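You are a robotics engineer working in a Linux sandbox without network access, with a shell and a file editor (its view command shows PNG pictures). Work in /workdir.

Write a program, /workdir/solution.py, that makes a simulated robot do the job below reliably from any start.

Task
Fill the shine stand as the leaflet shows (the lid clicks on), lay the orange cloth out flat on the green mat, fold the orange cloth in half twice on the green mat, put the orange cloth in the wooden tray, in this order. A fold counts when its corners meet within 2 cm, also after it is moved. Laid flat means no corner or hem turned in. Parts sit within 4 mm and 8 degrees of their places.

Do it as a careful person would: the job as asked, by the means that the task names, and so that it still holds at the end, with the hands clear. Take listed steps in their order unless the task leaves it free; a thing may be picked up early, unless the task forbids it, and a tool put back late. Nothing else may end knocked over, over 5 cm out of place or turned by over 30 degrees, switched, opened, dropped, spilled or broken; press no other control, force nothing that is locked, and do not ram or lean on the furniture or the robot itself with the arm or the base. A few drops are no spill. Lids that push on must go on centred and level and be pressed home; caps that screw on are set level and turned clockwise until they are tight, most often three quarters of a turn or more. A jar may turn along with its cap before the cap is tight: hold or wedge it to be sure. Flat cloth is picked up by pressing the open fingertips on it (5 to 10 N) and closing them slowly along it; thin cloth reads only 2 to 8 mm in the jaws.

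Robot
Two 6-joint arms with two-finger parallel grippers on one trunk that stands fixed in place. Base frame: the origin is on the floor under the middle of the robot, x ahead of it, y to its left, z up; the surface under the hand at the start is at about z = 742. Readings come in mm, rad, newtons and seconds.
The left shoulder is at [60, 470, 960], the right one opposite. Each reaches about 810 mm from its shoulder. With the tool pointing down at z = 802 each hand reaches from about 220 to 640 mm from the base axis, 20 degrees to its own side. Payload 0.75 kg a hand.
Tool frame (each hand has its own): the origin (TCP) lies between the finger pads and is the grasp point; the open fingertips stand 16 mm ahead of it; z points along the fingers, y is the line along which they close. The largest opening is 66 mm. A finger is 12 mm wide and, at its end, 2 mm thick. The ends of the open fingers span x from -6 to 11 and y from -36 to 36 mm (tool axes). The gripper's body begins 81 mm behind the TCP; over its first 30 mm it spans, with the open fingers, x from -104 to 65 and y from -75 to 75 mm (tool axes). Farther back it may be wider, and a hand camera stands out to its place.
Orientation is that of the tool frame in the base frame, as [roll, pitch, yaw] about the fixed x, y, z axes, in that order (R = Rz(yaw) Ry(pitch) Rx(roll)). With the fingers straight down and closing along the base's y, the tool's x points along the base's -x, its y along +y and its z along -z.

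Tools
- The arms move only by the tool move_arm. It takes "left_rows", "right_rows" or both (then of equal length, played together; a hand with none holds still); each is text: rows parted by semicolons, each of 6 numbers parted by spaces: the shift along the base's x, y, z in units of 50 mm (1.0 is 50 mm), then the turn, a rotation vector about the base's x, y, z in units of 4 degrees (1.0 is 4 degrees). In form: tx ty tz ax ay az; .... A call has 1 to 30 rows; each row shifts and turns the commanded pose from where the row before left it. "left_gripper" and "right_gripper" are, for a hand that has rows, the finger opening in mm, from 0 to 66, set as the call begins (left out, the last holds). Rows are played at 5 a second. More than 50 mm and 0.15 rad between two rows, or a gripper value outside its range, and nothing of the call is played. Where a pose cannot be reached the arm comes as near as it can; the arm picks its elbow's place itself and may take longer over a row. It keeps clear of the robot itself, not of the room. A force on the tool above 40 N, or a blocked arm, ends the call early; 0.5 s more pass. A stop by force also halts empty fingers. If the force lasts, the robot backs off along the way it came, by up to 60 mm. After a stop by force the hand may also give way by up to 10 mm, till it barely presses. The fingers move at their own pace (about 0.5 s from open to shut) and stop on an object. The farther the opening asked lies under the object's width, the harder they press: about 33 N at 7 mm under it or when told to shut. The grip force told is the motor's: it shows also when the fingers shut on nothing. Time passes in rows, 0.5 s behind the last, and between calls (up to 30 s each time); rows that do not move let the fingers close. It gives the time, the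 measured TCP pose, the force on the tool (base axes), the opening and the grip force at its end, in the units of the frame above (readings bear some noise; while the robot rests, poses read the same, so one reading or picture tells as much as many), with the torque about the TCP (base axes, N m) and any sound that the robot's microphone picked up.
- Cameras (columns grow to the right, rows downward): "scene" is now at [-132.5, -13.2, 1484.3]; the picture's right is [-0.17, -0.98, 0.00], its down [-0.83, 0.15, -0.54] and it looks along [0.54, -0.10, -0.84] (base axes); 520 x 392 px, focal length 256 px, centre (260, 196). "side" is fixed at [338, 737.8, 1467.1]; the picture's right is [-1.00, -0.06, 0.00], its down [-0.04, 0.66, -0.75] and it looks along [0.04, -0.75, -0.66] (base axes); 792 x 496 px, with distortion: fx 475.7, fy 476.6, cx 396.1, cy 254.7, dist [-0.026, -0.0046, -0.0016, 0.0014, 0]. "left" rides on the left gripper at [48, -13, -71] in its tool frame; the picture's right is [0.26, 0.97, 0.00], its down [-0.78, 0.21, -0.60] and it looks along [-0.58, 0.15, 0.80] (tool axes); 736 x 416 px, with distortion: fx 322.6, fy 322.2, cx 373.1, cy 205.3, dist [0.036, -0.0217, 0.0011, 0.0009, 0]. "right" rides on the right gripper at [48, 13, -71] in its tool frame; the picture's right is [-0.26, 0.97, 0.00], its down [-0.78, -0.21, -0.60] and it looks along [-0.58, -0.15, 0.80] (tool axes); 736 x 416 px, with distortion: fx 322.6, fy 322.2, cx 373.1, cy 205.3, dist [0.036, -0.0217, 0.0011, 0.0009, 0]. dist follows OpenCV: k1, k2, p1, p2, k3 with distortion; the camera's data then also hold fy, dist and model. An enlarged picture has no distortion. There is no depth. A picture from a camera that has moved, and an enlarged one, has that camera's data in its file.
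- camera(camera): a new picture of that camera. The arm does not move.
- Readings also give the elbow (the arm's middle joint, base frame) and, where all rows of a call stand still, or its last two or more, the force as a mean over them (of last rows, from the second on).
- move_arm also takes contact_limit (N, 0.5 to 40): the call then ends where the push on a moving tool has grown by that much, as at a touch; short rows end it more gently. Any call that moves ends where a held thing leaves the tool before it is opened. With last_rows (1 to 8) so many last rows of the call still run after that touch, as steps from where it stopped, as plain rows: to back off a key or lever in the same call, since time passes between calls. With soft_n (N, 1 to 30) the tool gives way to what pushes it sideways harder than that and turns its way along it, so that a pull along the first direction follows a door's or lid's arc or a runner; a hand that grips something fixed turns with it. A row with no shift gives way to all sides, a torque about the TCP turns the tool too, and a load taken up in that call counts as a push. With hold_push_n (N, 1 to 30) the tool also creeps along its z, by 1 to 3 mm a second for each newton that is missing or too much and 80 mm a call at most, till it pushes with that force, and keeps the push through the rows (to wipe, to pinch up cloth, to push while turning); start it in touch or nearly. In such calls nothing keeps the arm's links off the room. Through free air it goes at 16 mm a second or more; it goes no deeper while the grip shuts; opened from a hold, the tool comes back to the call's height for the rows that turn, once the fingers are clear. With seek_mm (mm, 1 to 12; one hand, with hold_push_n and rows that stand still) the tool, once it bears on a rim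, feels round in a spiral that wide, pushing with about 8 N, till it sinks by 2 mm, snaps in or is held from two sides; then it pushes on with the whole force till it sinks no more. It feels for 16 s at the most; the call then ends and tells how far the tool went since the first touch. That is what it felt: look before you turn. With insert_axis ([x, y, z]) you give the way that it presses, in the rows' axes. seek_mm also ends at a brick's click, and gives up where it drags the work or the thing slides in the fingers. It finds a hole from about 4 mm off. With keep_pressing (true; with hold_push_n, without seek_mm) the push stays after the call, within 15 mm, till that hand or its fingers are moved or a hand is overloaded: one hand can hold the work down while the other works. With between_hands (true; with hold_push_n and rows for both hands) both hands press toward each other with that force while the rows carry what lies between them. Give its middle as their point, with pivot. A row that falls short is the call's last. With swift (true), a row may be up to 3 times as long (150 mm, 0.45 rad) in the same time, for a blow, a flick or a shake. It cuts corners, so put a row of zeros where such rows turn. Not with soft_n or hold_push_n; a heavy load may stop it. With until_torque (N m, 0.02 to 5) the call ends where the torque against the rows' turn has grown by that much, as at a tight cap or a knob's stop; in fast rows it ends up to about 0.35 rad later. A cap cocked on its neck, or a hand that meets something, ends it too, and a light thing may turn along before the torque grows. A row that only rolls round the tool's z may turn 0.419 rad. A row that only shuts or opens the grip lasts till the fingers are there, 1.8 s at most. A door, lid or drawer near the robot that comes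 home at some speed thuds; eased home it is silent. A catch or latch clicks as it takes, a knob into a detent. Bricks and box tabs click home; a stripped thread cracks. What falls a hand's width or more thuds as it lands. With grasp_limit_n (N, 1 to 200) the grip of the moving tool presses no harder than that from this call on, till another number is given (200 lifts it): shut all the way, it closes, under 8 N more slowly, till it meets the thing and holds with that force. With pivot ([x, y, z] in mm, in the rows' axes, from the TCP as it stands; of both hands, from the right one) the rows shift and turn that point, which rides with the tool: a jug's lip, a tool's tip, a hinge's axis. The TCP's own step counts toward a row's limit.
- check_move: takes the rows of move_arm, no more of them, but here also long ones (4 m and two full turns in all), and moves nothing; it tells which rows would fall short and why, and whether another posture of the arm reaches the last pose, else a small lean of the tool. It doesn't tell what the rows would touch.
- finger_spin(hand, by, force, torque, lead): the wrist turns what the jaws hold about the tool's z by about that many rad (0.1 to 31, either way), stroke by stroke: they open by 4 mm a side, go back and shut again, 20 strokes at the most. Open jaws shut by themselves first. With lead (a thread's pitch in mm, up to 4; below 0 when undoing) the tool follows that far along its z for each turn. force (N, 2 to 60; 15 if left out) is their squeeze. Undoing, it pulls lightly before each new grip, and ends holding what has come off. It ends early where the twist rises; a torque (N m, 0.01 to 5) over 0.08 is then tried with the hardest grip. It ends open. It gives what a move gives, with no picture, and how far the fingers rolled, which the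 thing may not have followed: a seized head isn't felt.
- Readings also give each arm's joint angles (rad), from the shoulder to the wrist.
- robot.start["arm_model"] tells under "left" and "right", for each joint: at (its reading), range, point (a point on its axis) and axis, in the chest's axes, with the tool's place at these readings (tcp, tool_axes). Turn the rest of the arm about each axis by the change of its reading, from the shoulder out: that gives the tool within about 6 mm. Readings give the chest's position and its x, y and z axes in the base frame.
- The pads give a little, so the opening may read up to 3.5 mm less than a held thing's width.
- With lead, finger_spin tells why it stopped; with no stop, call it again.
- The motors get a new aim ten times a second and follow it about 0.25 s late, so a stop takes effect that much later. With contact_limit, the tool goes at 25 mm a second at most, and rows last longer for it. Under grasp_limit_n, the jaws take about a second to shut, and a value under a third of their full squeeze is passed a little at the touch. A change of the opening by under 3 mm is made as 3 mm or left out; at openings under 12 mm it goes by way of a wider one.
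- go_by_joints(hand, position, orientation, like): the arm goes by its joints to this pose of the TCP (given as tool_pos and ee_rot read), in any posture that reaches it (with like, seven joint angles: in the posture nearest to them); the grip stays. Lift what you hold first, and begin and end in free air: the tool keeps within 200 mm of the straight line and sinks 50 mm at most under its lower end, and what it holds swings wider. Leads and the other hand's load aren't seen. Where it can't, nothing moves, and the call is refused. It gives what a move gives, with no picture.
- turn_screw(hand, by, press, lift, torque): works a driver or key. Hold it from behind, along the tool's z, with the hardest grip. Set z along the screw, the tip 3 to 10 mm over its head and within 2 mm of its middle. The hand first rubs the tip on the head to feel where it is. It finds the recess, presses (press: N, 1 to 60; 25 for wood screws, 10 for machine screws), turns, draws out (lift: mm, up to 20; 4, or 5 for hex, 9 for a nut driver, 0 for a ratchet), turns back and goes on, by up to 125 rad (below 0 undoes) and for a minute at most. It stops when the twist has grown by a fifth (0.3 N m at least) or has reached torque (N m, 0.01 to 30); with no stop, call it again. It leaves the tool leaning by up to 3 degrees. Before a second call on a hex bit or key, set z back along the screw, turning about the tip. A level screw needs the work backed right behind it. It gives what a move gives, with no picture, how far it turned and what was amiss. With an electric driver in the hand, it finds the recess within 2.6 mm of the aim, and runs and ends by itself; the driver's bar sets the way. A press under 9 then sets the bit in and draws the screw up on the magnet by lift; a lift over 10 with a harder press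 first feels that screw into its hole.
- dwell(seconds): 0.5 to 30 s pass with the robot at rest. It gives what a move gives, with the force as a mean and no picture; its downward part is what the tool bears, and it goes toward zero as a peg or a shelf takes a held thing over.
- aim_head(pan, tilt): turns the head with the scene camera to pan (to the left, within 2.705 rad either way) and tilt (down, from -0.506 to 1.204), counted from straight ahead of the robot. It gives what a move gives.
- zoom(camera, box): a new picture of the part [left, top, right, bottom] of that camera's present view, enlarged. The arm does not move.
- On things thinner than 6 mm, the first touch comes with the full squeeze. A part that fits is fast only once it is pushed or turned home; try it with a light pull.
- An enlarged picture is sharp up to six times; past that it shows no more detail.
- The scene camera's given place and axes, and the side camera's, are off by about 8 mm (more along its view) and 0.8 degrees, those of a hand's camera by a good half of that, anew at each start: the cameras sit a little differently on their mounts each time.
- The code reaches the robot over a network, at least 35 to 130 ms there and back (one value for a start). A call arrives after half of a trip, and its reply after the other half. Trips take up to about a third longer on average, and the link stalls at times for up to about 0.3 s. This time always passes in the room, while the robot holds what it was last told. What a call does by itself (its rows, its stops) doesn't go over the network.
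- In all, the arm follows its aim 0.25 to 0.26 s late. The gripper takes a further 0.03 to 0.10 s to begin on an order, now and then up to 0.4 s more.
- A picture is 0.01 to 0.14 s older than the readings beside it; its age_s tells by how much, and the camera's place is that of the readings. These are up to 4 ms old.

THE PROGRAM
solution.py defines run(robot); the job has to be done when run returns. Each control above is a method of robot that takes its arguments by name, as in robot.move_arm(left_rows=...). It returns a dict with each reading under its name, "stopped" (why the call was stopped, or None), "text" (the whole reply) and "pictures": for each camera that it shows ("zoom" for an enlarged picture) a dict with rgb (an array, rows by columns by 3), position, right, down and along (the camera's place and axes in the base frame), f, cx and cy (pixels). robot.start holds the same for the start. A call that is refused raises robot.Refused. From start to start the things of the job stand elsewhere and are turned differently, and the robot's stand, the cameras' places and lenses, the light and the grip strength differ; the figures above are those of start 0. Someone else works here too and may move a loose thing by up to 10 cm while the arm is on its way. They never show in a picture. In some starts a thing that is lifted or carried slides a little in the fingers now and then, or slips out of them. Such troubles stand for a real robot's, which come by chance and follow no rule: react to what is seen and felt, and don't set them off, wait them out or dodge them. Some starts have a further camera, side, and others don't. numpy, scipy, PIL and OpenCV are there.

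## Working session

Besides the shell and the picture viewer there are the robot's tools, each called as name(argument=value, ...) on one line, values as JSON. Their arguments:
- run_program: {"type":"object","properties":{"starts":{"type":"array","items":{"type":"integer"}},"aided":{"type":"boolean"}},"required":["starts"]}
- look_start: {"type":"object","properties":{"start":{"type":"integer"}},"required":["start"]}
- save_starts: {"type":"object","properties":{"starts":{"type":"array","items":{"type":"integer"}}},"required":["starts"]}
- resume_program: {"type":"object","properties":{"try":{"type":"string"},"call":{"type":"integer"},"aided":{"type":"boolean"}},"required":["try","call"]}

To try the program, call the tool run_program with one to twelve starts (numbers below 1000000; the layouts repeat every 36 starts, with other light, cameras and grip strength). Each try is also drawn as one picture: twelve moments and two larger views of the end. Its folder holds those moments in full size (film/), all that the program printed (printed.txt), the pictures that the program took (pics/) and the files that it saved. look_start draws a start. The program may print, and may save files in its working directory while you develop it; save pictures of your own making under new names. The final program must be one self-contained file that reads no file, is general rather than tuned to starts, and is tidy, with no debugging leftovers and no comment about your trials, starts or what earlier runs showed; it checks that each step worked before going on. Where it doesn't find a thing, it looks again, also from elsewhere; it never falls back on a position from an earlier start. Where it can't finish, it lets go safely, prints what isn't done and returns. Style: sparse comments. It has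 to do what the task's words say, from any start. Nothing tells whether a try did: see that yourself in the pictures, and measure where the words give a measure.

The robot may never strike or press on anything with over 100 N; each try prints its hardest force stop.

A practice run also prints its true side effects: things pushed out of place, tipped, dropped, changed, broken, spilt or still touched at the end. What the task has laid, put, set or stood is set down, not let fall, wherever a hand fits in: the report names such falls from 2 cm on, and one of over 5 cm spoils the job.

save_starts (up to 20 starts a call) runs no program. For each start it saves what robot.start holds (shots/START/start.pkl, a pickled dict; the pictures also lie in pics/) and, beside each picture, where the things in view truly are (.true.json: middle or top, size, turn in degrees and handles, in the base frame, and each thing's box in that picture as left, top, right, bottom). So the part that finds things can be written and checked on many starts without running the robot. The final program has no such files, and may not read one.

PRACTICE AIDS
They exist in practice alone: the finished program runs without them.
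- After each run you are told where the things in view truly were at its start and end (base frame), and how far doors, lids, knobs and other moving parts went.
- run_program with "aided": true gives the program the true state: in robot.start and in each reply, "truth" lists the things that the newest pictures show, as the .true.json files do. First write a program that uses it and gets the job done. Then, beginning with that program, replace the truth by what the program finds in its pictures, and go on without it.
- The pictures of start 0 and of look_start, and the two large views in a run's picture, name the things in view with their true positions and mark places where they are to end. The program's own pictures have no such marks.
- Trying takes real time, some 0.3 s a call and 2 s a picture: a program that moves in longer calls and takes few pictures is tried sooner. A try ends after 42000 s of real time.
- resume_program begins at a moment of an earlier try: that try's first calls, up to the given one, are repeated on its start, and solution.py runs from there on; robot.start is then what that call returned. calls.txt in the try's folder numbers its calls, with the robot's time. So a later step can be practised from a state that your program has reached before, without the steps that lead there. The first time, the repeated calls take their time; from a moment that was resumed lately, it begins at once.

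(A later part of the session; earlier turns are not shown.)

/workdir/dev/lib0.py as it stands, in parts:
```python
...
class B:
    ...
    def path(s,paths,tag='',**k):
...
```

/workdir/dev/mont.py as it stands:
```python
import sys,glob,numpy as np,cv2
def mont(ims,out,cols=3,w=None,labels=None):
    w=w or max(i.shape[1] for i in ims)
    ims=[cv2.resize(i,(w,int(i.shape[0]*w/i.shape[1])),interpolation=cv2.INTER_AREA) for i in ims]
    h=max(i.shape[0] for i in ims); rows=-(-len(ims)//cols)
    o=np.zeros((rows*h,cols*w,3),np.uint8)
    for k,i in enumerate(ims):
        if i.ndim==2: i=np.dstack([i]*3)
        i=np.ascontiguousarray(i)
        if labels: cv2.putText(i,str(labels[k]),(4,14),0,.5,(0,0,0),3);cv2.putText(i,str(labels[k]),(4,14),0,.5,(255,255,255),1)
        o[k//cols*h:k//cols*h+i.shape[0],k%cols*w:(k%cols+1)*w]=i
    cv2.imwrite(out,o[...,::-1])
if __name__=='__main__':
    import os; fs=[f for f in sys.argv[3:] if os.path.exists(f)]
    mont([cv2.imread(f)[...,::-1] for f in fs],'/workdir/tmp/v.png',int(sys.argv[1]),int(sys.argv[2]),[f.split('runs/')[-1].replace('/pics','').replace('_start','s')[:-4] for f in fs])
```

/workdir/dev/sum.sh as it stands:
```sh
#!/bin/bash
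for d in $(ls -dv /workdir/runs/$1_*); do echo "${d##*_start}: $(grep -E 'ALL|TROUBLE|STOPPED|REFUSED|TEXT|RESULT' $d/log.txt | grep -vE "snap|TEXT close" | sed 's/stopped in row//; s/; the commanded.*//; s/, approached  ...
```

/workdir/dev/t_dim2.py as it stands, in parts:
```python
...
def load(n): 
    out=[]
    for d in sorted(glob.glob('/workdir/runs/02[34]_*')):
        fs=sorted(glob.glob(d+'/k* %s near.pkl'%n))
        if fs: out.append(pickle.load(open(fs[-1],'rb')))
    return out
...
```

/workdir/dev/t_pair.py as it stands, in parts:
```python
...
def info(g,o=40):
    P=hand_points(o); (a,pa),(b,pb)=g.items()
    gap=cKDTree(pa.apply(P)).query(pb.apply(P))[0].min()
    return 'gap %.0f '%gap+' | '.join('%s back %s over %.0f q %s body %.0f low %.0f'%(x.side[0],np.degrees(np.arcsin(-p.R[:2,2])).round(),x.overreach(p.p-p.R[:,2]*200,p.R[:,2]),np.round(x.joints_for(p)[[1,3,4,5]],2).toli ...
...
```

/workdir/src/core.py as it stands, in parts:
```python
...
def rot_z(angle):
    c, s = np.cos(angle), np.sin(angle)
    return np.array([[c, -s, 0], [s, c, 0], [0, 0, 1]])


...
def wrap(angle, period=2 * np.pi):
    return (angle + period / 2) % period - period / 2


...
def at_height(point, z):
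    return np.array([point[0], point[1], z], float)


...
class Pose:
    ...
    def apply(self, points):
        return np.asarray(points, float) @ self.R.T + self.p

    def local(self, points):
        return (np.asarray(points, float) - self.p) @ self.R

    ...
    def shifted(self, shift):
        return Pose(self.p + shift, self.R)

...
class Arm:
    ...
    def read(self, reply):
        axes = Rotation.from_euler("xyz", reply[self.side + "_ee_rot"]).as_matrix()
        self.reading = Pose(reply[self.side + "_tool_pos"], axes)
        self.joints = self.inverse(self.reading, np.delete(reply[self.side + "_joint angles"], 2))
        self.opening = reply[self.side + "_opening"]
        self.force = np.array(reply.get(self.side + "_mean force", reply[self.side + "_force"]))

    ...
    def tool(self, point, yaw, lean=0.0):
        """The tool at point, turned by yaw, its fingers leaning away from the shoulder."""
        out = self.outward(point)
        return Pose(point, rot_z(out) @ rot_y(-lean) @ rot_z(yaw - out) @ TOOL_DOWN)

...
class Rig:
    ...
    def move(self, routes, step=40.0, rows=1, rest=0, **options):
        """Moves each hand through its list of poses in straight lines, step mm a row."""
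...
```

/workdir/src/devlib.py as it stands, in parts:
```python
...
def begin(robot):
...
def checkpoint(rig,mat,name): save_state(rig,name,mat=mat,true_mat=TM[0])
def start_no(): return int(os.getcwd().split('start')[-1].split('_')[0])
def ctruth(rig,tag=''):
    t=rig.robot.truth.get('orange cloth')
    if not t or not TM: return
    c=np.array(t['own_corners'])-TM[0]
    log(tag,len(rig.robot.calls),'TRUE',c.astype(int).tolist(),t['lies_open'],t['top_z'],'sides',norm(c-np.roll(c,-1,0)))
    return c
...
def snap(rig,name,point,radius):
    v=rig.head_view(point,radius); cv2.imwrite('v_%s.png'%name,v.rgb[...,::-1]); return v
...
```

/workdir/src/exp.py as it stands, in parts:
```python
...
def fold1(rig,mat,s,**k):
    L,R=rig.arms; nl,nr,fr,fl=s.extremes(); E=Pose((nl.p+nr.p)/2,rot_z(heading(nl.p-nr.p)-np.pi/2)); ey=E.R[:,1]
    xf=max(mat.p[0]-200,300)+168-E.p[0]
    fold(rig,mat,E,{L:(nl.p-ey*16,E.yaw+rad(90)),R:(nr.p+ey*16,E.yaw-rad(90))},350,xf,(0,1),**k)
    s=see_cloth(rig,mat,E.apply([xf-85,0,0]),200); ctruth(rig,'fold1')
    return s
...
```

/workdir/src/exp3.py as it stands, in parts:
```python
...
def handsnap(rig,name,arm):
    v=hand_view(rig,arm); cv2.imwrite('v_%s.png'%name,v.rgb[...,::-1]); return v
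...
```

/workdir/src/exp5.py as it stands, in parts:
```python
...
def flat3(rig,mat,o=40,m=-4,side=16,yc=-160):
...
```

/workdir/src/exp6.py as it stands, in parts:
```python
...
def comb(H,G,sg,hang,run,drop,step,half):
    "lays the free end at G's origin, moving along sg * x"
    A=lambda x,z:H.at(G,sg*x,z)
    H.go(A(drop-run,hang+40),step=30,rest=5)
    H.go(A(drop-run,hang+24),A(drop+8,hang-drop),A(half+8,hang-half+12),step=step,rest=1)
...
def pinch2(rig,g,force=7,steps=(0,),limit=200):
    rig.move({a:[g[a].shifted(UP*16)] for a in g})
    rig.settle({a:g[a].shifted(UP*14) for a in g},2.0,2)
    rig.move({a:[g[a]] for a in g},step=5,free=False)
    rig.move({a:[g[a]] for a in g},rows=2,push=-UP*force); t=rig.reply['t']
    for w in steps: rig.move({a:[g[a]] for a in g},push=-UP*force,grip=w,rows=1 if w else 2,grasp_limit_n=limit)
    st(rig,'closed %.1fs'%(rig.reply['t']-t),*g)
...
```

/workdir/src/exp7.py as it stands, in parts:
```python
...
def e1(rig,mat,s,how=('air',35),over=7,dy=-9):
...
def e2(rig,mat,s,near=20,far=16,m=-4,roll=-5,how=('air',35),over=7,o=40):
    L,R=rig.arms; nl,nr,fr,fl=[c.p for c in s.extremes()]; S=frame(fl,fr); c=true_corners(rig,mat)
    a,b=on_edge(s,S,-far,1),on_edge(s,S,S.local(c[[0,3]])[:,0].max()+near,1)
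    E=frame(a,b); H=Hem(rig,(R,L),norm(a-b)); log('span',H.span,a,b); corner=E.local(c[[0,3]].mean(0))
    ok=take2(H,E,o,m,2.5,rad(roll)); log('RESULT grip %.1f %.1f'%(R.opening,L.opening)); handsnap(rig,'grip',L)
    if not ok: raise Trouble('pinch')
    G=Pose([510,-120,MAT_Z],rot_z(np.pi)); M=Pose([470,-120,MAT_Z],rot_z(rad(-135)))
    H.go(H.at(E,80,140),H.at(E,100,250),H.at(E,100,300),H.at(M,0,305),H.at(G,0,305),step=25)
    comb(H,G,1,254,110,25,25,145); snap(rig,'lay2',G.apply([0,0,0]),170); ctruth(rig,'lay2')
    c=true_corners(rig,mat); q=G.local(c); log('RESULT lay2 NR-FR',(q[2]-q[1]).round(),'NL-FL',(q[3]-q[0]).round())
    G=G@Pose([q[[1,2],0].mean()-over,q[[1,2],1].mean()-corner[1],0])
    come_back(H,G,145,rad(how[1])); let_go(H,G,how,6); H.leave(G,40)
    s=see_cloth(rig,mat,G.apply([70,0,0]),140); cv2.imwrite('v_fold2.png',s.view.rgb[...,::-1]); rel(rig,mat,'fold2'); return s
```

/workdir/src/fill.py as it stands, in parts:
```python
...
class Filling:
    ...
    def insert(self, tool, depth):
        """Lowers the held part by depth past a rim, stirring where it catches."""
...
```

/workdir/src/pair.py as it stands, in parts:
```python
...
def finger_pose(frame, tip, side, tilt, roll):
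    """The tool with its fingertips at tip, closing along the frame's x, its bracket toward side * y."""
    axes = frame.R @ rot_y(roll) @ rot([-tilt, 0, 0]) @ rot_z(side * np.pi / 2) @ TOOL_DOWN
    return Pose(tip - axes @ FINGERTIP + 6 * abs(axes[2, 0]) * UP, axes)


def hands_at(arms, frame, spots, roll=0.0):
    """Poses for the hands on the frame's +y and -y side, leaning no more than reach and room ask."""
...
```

View /workdir/tmp/v.png

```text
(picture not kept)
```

```bash
cd /workdir; sed -n '50,58p' runs/034_start2/calls.txt | cut -c1-100; grep -n "" runs/034_start2/log.txt | sed -n '8,24p' | cut -c1-190; python3 - <<'EOF'
import sys; sys.path.insert(0,'/workdir/src'); sys.path.insert(0,'/workdir/dev')
from t_pair import *
rig,ex=pickle.load(open('/workdir/runs/034_start2/fold1.pkl','rb')); L,R=rig.arms; print(R.limits.round(2).tolist())
E=Pose([425,-20,742],rot_z(-np.pi/2)); G=Pose([510,-120,MAT_Z],rot_z(np.pi)); M=Pose([470,-120,MAT_Z],rot_z(np.radians(-135)))
for F,x,z,ro in((E,16,2,-5),(E,100,300,0),(M,0,305,0),(G,0,305,0),(G,-85,290,0),(G,33,229,0),(G,153,121,0),(G,46,35,35),(G,28,18,35)):
    print(x,z,info(hands_at((R,L),F,[[x,67,z],[x,-67,z]],np.radians(ro))))
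EOF
```

```text
50 98.7 s move_arm
51 102.1 s move_arm
52 102.1 s zoom
53 105.8 s move_arm
54 106.6 s go_by_joints
55 107.3 s go_by_joints
56 108.1 s move_arm
57 108.9 s go_by_joints
58 109.7 s go_by_joints
8:RESULT fold1 xy 15 3d 15 [[7, -4, 2], [-14, -6, 0]]
9:state fold1 at call 37
10:span 135.83577044543935 [500.4 -27.  742. ] [365.1 -15.3 742. ]
11:closed 1.1s 44 r 1.6 -2.5 -0.5 F4 4 12 o6.1 l 0.4 1.4 -1.1 F1 -2 11 o5.1
12:lift 45 l 1.6 2.4 -3.4 F-3 7 0 o5.0 r -2.3 -1.4 -2.3 F2 3 -2 o4.3
13:RESULT grip 4.3 5.0
14:lay2 52 TRUE [[-140, 64, 119], [-140, -50, 1], [-147, -127, 29], [-136, 66, 126]] 0.13 887.0 sides [164.1  82.2 216.3   8.3]
15:RESULT lay2 NR-FR [ 8. 77. 28.] NL-FL [-4. -2.  7.]
16:TEXT close 52 gap 27 body -10
17:TEXT 53 right hand out of reach, approached as far as the arm can: row 15 (row 15: joint 6 at its end (1 is at the shoulder); short by 4.0 mm and 0.035 rad)
18:TEXT close 55 gap 52 body -7
19:TEXT 56 right hand out of reach, approached as far as the arm can: row 1 (row 1: joint 6 at its end (1 is at the shoulder); short by 6.0 mm and 0.017 rad)
20:TEXT close 58 gap 59 body 3
21:TEXT 59 right hand out of reach, approached as far as the arm can: row 1 (row 1: joint 6 at its end (1 is at the shoulder); short by 26.0 mm and 0.087 rad)
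22:TEXT close 61 gap 999 body -6
23:TEXT close 62 gap 999 body 4
24:RESULT fold2 xy 166 3d 167 NR,NL,FL [[6, -105, -2], [29, 41, 1], [17, 61, 13]] 0.23 781.0
[[-3.05, 3.05], [-1.82, 1.22], [0.03, 3.11], [-3.05, 3.05], [-1.83, 2.2], [-3.05, 3.05]]
16 2 gap 26 r back [-12.   4.] over 1 q [1.18, -0.17, 1.27, 0.88] body 230 low 59 | l back [-24.   4.] over 0 q [0.91, -0.43, 0.87, -1.73] body 3 low 45
100 300 gap 25 r back [-8. -8.] over 1 q [0.65, 0.06, 1.67, 0.66] body 334 low 359 | l back [-18.  30.] over 0 q [0.69, -0.02, 1.17, -1.97] body 213 low 326
0 305 gap 63 r back [-7. -7.] over 0 q [0.63, 0.08, 1.7, 1.34] body 355 low 371 | l back [-20.  27.] over 0 q [0.68, 0.02, 1.22, -2.96] body 234 low 323
0 305 gap 66 r back [-4. -4.] over 0 q [0.61, 0.06, 1.77, 2.1] body 353 low 377 | l back [-27.  32.] over 0 q [0.71, 0.06, 1.01, 2.2] body 301 low 314
-85 290 gap 78 r back [-20.  -8.] over 0 q [0.67, 0.0, 1.44, 2.02] body 383 low 347 | l back [-38.  36.] over 0 q [0.83, 0.03, 0.66, 1.99] body 330 low 267
33 229 gap 43 r back [-0. -0.] over 0 q [0.52, 0.04, 1.55, 2.14] body 289 low 301 | l back [-20.  22.] over 0 q [0.8, -0.0, 1.16, 2.35] body 245 low 266
153 121 gap 23 r back [-0. -2.] over 0 q [0.29, 0.07, 1.0, 2.27] body 131 low 194 | l back [0. 6.] over 0 q [0.94, 0.1, 1.46, 2.54] body 130 low 196
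46 35 gap 22 r back [-34.  -4.] over 0 q [0.52, -1.1, 0.36, -2.98] body 146 low 68 | l back [-34.   4.] over 0 q [1.07, -0.54, 0.97, 2.83] body 146 low 68
28 18 gap 22 r back [-34.  -4.] over 0 q [0.6, -1.13, 0.34, -2.97] body 152 low 51 | l back [-34.   4.] over 0 q [1.16, -0.52, 0.98, 2.78] body 152 low 51
```

```bash
cd /workdir; python3 - <<'EOF'
import sys; sys.path.insert(0,'/workdir/src'); sys.path.insert(0,'/workdir/dev')
from t_pair import *
rig,ex=pickle.load(open('/workdir/runs/034_start2/fold1.pkl','rb')); L,R=rig.arms
for turn,corner in((-15,(370,15)),(-25,(395,15))):
    G=Pose([*corner,742],rot_z(np.radians(-90+turn)))@Pose([0,87,0]); print(turn,G.p)
    for x,z,ro in((-37,294,0),(81,229,0),(200,121,0),(101,84,0),(46,35,30),(22,18,30)):
        print(x,z,info(hands_at((R,L),G,[[x,67,z],[x,-67,z]],np.radians(ro))))
EOF
```

```text
-15 [454.   -7.5 742. ]
-37 294 gap 25 r back [-15. -36.] over 1 q [0.75, 0.35, 1.13, 0.95] body 331 low 315 | l back [-15.   4.] over 0 q [0.5, -0.13, 1.54, -2.5] body 244 low 358
81 229 gap 28 r back [-3. -5.] over 1 q [0.78, 0.07, 1.64, 0.93] body 298 low 296 | l back [-10.  15.] over 0 q [0.77, 0.01, 1.41, -2.37] body 177 low 291
200 121 gap 37 r back [-0. -0.] over 0 q [0.52, 0.04, 1.18, 0.79] body 230 low 193 | l back [-10.  33.] over 0 q [1.01, 0.12, 0.89, -2.25] body 50 low 151
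101 84 gap 25 r back [-0. -0.] over 0 q [0.85, 0.04, 1.32, 0.91] body 248 low 156 | l back [-8. 10.] over 0 q [1.0, 0.01, 1.25, -2.35] body 66 low 156
46 35 gap 34 r back [ -7. -29.] over 0 q [0.82, 0.59, 0.66, 0.48] body 247 low 78 | l back [-19.  -9.] over 0 q [1.1, -0.33, 1.39, -2.27] body 41 low 91
22 18 gap 47 r back [ -7. -29.] over 0 q [0.91, 0.56, 0.68, 0.53] body 254 low 61 | l back [-30. -18.] over 0 q [1.15, -0.58, 1.44, -2.22] body 15 low 46
-25 [473.8 -21.8 742. ]
-37 294 gap 25 r back [-19. -32.] over 1 q [0.74, 0.27, 1.15, 1.09] body 347 low 320 | l back [-13.   6.] over 0 q [0.63, -0.06, 1.64, -2.75] body 262 low 362
81 229 gap 38 r back [-2. -4.] over 0 q [0.77, 0.07, 1.67, 1.07] body 303 low 299 | l back [-13.  15.] over 0 q [0.77, -0.03, 1.39, -2.55] body 176 low 284
200 121 gap 47 r back [-0. -0.] over 0 q [0.46, 0.04, 1.13, 0.96] body 212 low 193 | l back [-13.  29.] over 0 q [0.97, 0.01, 0.92, -2.35] body 43 low 154
101 84 gap 25 r back [-0. -0.] over 0 q [0.79, 0.04, 1.27, 1.06] body 246 low 156 | l back [-6. 11.] over 0 q [1.0, 0.06, 1.25, -2.57] body 77 low 156
46 35 gap 37 r back [-12. -27.] over 0 q [0.77, 0.55, 0.55, 0.63] body 246 low 78 | l back [-25.  -9.] over 0 q [1.11, -0.43, 1.36, -2.43] body 46 low 82
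22 18 gap 44 r back [-12. -27.] over 0 q [0.86, 0.51, 0.57, 0.69] body 257 low 61 | l back [-32. -15.] over 0 q [1.14, -0.61, 1.36, -2.38] body 35 low 44
```

```bash
cd /workdir; python3 - <<'EOF'
s=open('src/exp7.py').read()
s=s.replace("""    G=Pose([510,-120,MAT_Z],rot_z(np.pi)); M=Pose([470,-120,MAT_Z],rot_z(rad(-135)))
    H.go(H.at(E,80,140),H.at(E,100,250),H.at(E,100,300),H.at(M,0,305),H.at(G,0,305),step=25)
    comb(H,G,1,254,110,25,25,145); snap(rig,'lay2',G.apply([0,0,0]),170); ctruth(rig,'lay2')""",
"""    G=Pose([388,10,MAT_Z],rot_z(rad(-110)))@Pose([45,87,0])
    H.go(H.at(E,80,140),H.at(E,100,250),H.at(E,100,300),step=25)
    comb(H,G,1,254,110,25,25,145); handsnap(rig,'hand2',L); snap(rig,'lay2',G.apply([0,0,0]),170); ctruth(rig,'lay2')""")
s+='''
def spine_frame(s,inward):
    "the middle of the packet's side that faces away from inward"
    centre,size,angle=cv2.minAreaRect(s.edge[:,:2].astype(np.float32)); yaw=inward+wrap(rad(angle)-inward,np.pi/2)
    F=Pose(at_height(centre,MAT_Z),rot_z(yaw)); q=F.local(s.edge); mid=q[(abs(q[:,1])<15)&(q[:,0]<0)]
    return F@Pose([np.median(mid[:,0]),0,0])
def t1(rig,mat,s,o=30,m=-4,z0=4,roll=-8,force=4,high=48,out=30):
    R=rig.right; S=spine_frame(s,rad(70)); T=Pose(mat.apply([-30,-350,3]),rot_z(mat.yaw+np.pi/2))
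    P=lambda F,x,z,ro=0:finger_pose(F,F.apply([x,0,z]),-1,0,rad(ro))
    rig.move({R:[P(S,m+o/2,120),P(S,m+o/2,50,roll)]},grip=o)
    pinch2(rig,{R:P(S,m+o/2,z0,roll)},force); log('RESULT grip %.1f'%R.opening); snap(rig,'t0',S.apply([60,0,0]),150); rel(rig,mat,'pinched')
    rig.move({R:[P(S,0,25),P(S,-25,high),P(T,165,high),P(T,90,high)]},step=15); snap(rig,'t1',T.apply([150,0,0]),170)
    rig.move({R:[P(T,0,high-8),P(T,-62,22,out/2),P(T,-68,14,out)]},step=15); snap(rig,'t2',T.p,170)
    rig.move({R:[R.aim]},grip=30); rig.move({R:[R.aim.shifted(-R.aim.R[:,2]*80)]},step=15); rig.move({R:[R.tool([200,-650,1000],-.5)]})
    snap(rig,'tray',T.p,170); rel(rig,mat,'tray')
'''
open('src/exp7.py','w').write(s)
EOF
cat > solution.py <<'EOF'
import sys; sys.path.insert(0,'/workdir/src')
from exp7 import *
def run(robot):
    rig,mat=begin(robot); n=start_no()
    k,t={2:({},{}),3:(dict(near=14,far=26),dict(high=70)),4:(dict(far=26,o=46),dict(o=40,force=7)),11:(dict(how=('steps',30),over=16,far=26),dict(o=22,high=38))}[n]
    try:
        s=flat3(rig,mat); checkpoint(rig,mat,'flat')
        s=e1(rig,mat,s,over=5); checkpoint(rig,mat,'fold1')
        s=e2(rig,mat,s,**{'how':('air',30),**k}); checkpoint(rig,mat,'fold2')
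        t1(rig,mat,s,**t)
    except Trouble as e: log('TROUBLE',e)
EOF
```

```text
(no output)
```

run_program(starts=[2,3,4,11], aided=true)

```text
start 2: the program ran to its end; ended at 132 s after 75 calls; force stops 1, the hardest at 44 N; side effects: none; picture: runs/035_start2/film.png
truly, at the start (base frame, mm): small wax tin middle [346.0, 220.0, 754.0], turned -91.0 degrees; white lotion bottle middle [277.0, 337.0, 775.0], turned 16.0 degrees; red shine brush middle [412.0, 205.0, 755.0], turned -93.0 degrees; dauber middle [405.0, 330.0, 797.0], turned -90.0 degrees; blue tin lid middle [487.0, 374.0, 745.0], turned 3.0 degrees; orange cloth middle [465.0, -57.0, 753.0], its own corners [[538.0, 55.0, 744.0], [622.0, -76.0, 743.0], [438.0, -206.0, 743.0], [276.0, 5.0, 743.0]], 52% lying open; green mat top [495.0, -100.0, 742.0], turned -90.0 degrees; wooden tray top [465.0, -450.0, 745.0], turned -90.0 degrees; steel shank middle [355.0, 450.0, 762.0], turned 0.0 degrees; cork filler middle [460.0, 450.0, 762.0], turned 0.0 degrees
truly, at the end (base frame, mm): small wax tin middle [346.0, 220.0, 754.0], turned -91.0 degrees; white lotion bottle middle [277.0, 337.0, 775.0], turned 16.0 degrees; red shine brush middle [412.0, 205.0, 755.0], turned -93.0 degrees; dauber middle [405.0, 330.0, 797.0], turned -90.0 degrees; blue tin lid middle [487.0, 374.0, 745.0], turned 3.0 degrees; orange cloth middle [463.0, -461.0, 749.0], its own corners [[383.0, -377.0, 746.0], [396.0, -383.0, 746.0], [372.0, -394.0, 753.0], [387.0, -389.0, 753.0]], 27% lying open; green mat top [495.0, -100.0, 742.0], turned -90.0 degrees; wooden tray top [465.0, -450.0, 745.0], turned -90.0 degrees; steel shank middle [355.0, 450.0, 762.0], turned 0.0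 degrees; pale heel lift middle [355.0, 541.0, 763.0], turned -90.0 degrees; cork filler middle [460.0, 450.0, 762.0], turned 0.0 degrees; dark heel lift middle [355.0, 636.0, 763.0], turned -90.0 degrees; wooden tray middle [465.0, -450.0, 753.0], turned -90.0 degrees; dark heel lift middle [460.0, 541.0, 763.0], turned -90.0 degrees; pale heel lift middle [460.0, 636.0, 763.0], turned -90.0 degrees; steel toe plate middle [566.0, 538.0, 761.0], turned -90.0 degrees

start 3: the program ran to its end; ended at 135 s after 73 calls; force stops 1, the hardest at 50 N; side effects: none; picture: runs/035_start3/film.png
truly, at the start (base frame, mm): small wax tin middle [305.0, 183.0, 754.0], turned 148.0 degrees; white lotion bottle middle [502.0, 366.0, 775.0], turned 154.0 degrees; red shine brush middle [406.0, 233.0, 755.0], turned -81.0 degrees; dauber middle [405.0, 330.0, 797.0], turned -90.0 degrees; blue tin lid middle [332.0, 305.0, 745.0], turned -2.0 degrees; orange cloth middle [461.0, -102.0, 753.0], its own corners [[550.0, -2.0, 744.0], [613.0, -147.0, 743.0], [410.0, -242.0, 743.0], [287.0, -8.0, 743.0]], 52% lying open; green mat top [495.0, -100.0, 742.0], turned -90.0 degrees; wooden tray top [465.0, -450.0, 745.0], turned -90.0 degrees; steel shank middle [355.0, 450.0, 762.0], turned 0.0 degrees; cork filler middle [460.0, 450.0, 762.0], turned 0.0 degrees; pale heel lift middle [355.0, 541.0, 763.0], turned -90.0 degrees; dark heel lift middle [460.0, 541.0, 763.0], turned -90.0 degrees
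truly, at the end (base frame, mm): small wax tin middle [305.0, 183.0, 754.0], turned 148.0 degrees; white lotion bottle middle [502.0, 366.0, 775.0], turned 154.0 degrees; red shine brush middle [406.0, 233.0, 755.0], turned -81.0 degrees; dauber middle [405.0, 330.0, 797.0], turned -90.0 degrees; blue tin lid middle [332.0, 305.0, 745.0], turned -2.0 degrees; orange cloth middle [459.0, -470.0, 752.0], its own corners [[481.0, -475.0, 748.0], [398.0, -401.0, 746.0], [344.0, -431.0, 760.0], [370.0, -418.0, 747.0]], 28% lying open; green mat top [495.0, -100.0, 742.0], turned -90.0 degrees; wooden tray top [465.0, -450.0, 745.0], turned -90.0 degrees; steel shank middle [355.0, 450.0, 762.0], turned 0.0 degrees; pale heel lift middle [355.0, 541.0, 763.0], turned -90.0 degrees; wooden tray middle [465.0, -450.0, 753.0], turned -90.0 degrees; dark heel lift middle [355.0, 636.0, 763.0], turned -90.0 degrees; cork filler middle [460.0, 450.0, 762.0], turned 0.0 degrees; dark heel lift middle [460.0, 541.0, 763.0], turned -90.0 degrees; pale heel lift middle [460.0, 636.0, 763.0], turned -90.0 degrees; steel toe plate middle [566.0, 538.0, 761.0], turned -90.0 degrees

start 4: the program ran to its end; ended at 144 s after 77 calls; force stops 1, the hardest at 45 N; side effects: none; picture: runs/035_start4/film.png
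truly, at the start (base frame, mm): small wax tin middle [480.0, 358.0, 754.0], turned 55.0 degrees; white lotion bottle middle [297.0, 305.0, 775.0], turned -129.0 degrees; red shine brush middle [370.0, 193.0, 755.0], turned 87.0 degrees; dauber middle [405.0, 330.0, 797.0], turned -90.0 degrees; blue tin lid middle [298.0, 380.0, 745.0], turned 7.0 degrees; orange cloth middle [519.0, -73.0, 753.0], its own corners [[587.0, 42.0, 745.0], [676.0, -89.0, 743.0], [500.0, -219.0, 743.0], [331.0, -14.0, 743.0]], 52% lying open; green mat top [495.0, -100.0, 742.0], turned -90.0 degrees; wooden tray top [465.0, -450.0, 745.0], turned -90.0 degrees; cork filler middle [460.0, 450.0, 762.0], turned 0.0 degrees; steel shank middle [355.0, 450.0, 762.0], turned 0.0 degrees; dark heel lift middle [460.0, 541.0, 763.0], turned -90.0 degrees; pale heel lift middle [355.0, 541.0, 763.0], turned -90.0 degrees; steel toe plate middle [566.0, 538.0, 761.0], turned -90.0 degrees
truly, at the end (base frame, mm): small wax tin middle [480.0, 358.0, 754.0], turned 55.0 degrees; white lotion bottle middle [297.0, 305.0, 775.0], turned -129.0 degrees; red shine brush middle [370.0, 193.0, 755.0], turned 87.0 degrees; dauber middle [405.0, 330.0, 797.0], turned -90.0 degrees; blue tin lid middle [298.0, 380.0, 745.0], turned 7.0 degrees; orange cloth middle [469.0, -483.0, 751.0], its own corners [[389.0, -409.0, 749.0], [403.0, -403.0, 748.0], [380.0, -407.0, 751.0], [396.0, -410.0, 751.0]], 27% lying open; green mat top [495.0, -100.0, 742.0], turned -90.0 degrees; wooden tray top [465.0, -450.0, 745.0], turned -90.0 degrees; steel shank middle [355.0, 450.0, 762.0], turned 0.0 degrees; pale heel lift middle [355.0, 541.0, 763.0], turned -90.0 degrees; dark heel lift middle [355.0, 636.0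, 763.0], turned -90.0 degrees; cork filler middle [460.0, 450.0, 762.0], turned 0.0 degrees; wooden tray middle [465.0, -450.0, 753.0], turned -90.0 degrees; dark heel lift middle [460.0, 541.0, 763.0], turned -90.0 degrees; pale heel lift middle [460.0, 636.0, 763.0], turned -90.0 degrees; steel toe plate middle [566.0, 538.0, 761.0], turned -90.0 degrees

start 11: the program ran to its end; ended at 145 s after 79 calls; force stops 1, the hardest at 43 N; side effects: none; picture: runs/035_start11/film.png
truly, at the start (base frame, mm): small wax tin middle [325.0, 147.0, 754.0], turned -152.0 degrees; white lotion bottle middle [306.0, 364.0, 775.0], turned -131.0 degrees; red shine brush middle [414.0, 207.0, 755.0], turned -83.0 degrees; dauber middle [405.0, 330.0, 797.0], turned -90.0 degrees; blue tin lid middle [334.0, 255.0, 745.0], turned 135.0 degrees; orange cloth middle [540.0, -94.0, 752.0], its own corners [[645.0, -12.0, 744.0], [682.0, -166.0, 743.0], [461.0, -225.0, 743.0], [384.0, 28.0, 743.0]], 53% lying open; green mat top [495.0, -100.0, 742.0], turned -90.0 degrees; wooden tray top [465.0, -450.0, 745.0], turned -90.0 degrees; steel shank middle [355.0, 450.0, 762.0], turned 0.0 degrees; cork filler middle [460.0, 450.0, 762.0], turned 0.0 degrees; pale heel lift middle [355.0, 541.0, 763.0], turned -90.0 degrees; dark heel lift middle [460.0, 541.0, 763.0], turned -90.0 degrees
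truly, at the end (base frame, mm): small wax tin middle [325.0, 147.0, 754.0], turned -152.0 degrees; white lotion bottle middle [306.0, 364.0, 775.0], turned -131.0 degrees; red shine brush middle [414.0, 207.0, 755.0], turned -83.0 degrees; dauber middle [405.0, 330.0, 797.0], turned -90.0 degrees; blue tin lid middle [334.0, 255.0, 745.0], turned 135.0 degrees; orange cloth middle [471.0, -467.0, 751.0], its own corners [[385.0, -401.0, 747.0], [431.0, -380.0, 746.0], [376.0, -409.0, 748.0], [392.0, -382.0, 747.0]], 29% lying open; green mat top [495.0, -100.0, 742.0], turned -90.0 degrees; wooden tray top [465.0, -450.0, 745.0], turned -90.0 degrees; steel shank middle [355.0, 450.0, 762.0], turned 0.0 degrees; pale heel lift middle [355.0, 541.0, 763.0], turned -90.0 degrees; cork filler middle [460.0, 450.0, 762.0], turned 0.0 degrees; wooden tray middle [465.0, -450.0, 753.0], turned -90.0 degrees; dark heel lift middle [355.0, 636.0, 763.0], turned -90.0 degrees; dark heel lift middle [460.0, 541.0, 763.0], turned -90.0 degrees; pale heel lift middle [460.0, 636.0, 763.0], turned -90.0 degrees; steel toe plate middle [566.0, 538.0, 761.0], turned -90.0 degrees
```

```bash
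cd /workdir; dev/sum.sh 035 100; python3 dev/mont.py 5 320 $(for n in 2 3 4 11; do for k in hand2 lay2 fold2 t1 tray; do echo runs/035_start$n/v_$k.png; done; done)
```

```text
2: RESULT fold1 xy 10 3d 10 [[9, -4, 2], [-9, -5, 0]]|RESULT grip 9.6 4.6|RESULT lay2 NR-FR [ 11. -25.   8.] NL-FL [-4.  5.  4.]|RESULT fold2 xy 31 3d 33 NR,NL,FL [[-27, -2, 8], [2, 10, -1], [-3, 12, -2]] 0.27 764.0|RESULT grip 9.2|RESULT pinched xy 30 3d 31 NR,NL,FL [[-27, -2, 7], [2, 6, 0], [-4, 10, -2]] 0.26 768.0|STOPPED 73  9 (right hand): the force on the tool passed its limit at 44 N (the readings are from af|RESULT tray xy 26 3d 27 NR,NL,FL [[-24, -11, 7], [-9, -6, 7], [-13, 6, 0]] 0.27 769.0| 
3: RESULT fold1 xy 12 3d 12 [[-2, -11, 1], [-6, -10, 0]]|RESULT grip 6.6 2.1|RESULT lay2 NR-FR [ 20. -75.   9.] NL-FL [ 50. -70.  78.]|RESULT fold2 xy 154 3d 154 NR,NL,FL [[-78, -6, 10], [-38, -10, 1], [40, -106, 5]] 0.29 777.0|RESULT grip 6.3|RESULT pinched xy 155 3d 155 NR,NL,FL [[-78, -5, 9], [-38, -9, 1], [40, -106, 6]] 0.28 776.0|STOPPED 71  8 (right hand): the force on the tool passed its limit at 50 N (the readings are from af|RESULT tray xy 144 3d 144 NR,NL,FL [[-54, -29, 14], [-28, -17, 1], [82, -75, 2]] 0.28 773.0| 
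4: RESULT fold1 xy 12 3d 12 [[10, -7, 2], [-7, -2, 1]]|RESULT grip 9.0 4.4|RESULT lay2 NR-FR [ 11. -19.   8.] NL-FL [-4.  6.  4.]|RESULT fold2 xy 25 3d 26 NR,NL,FL [[-25, -2, 8], [-8, 3, 10], [-11, 4, 2]] 0.27 772.0|RESULT grip 8.3|RESULT pinched xy 25 3d 26 NR,NL,FL [[-25, -2, 7], [-7, -1, 6], [-12, 2, 1]] 0.25 790.0|STOPPED 75  9 (right hand): the force on the tool passed its limit at 45 N (the readings are from af|RESULT tray xy 23 3d 24 NR,NL,FL [[-23, -4, 3], [-7, -7, 3], [-14, -6, 1]] 0.27 776.0| 
11: RESULT fold1 xy 43 3d 43 [[31, -30, 1], [-3, -7, 0]]|RESULT grip 2.4 1.8|RESULT lay2 NR-FR [ 35. -63.  11.] NL-FL [ 7. 10. 11.]|RESULT fold2 xy 74 3d 74 NR,NL,FL [[-72, -16, 11], [-27, 5, 3], [-46, -2, 0]] 0.29 768.0|RESULT grip 4.2|RESULT pinched xy 75 3d 75 NR,NL,FL [[-73, -16, 11], [-34, 5, 4], [-49, -4, 0]] 0.27 790.0|STOPPED 77  10 (right hand): the force on the tool passed its limit at 43 N (the readings are from a|RESULT tray xy 62 3d 62 NR,NL,FL [[-55, -29, 2], [-39, -2, 1], [-46, -21, 1]] 0.29 779.0| 
```

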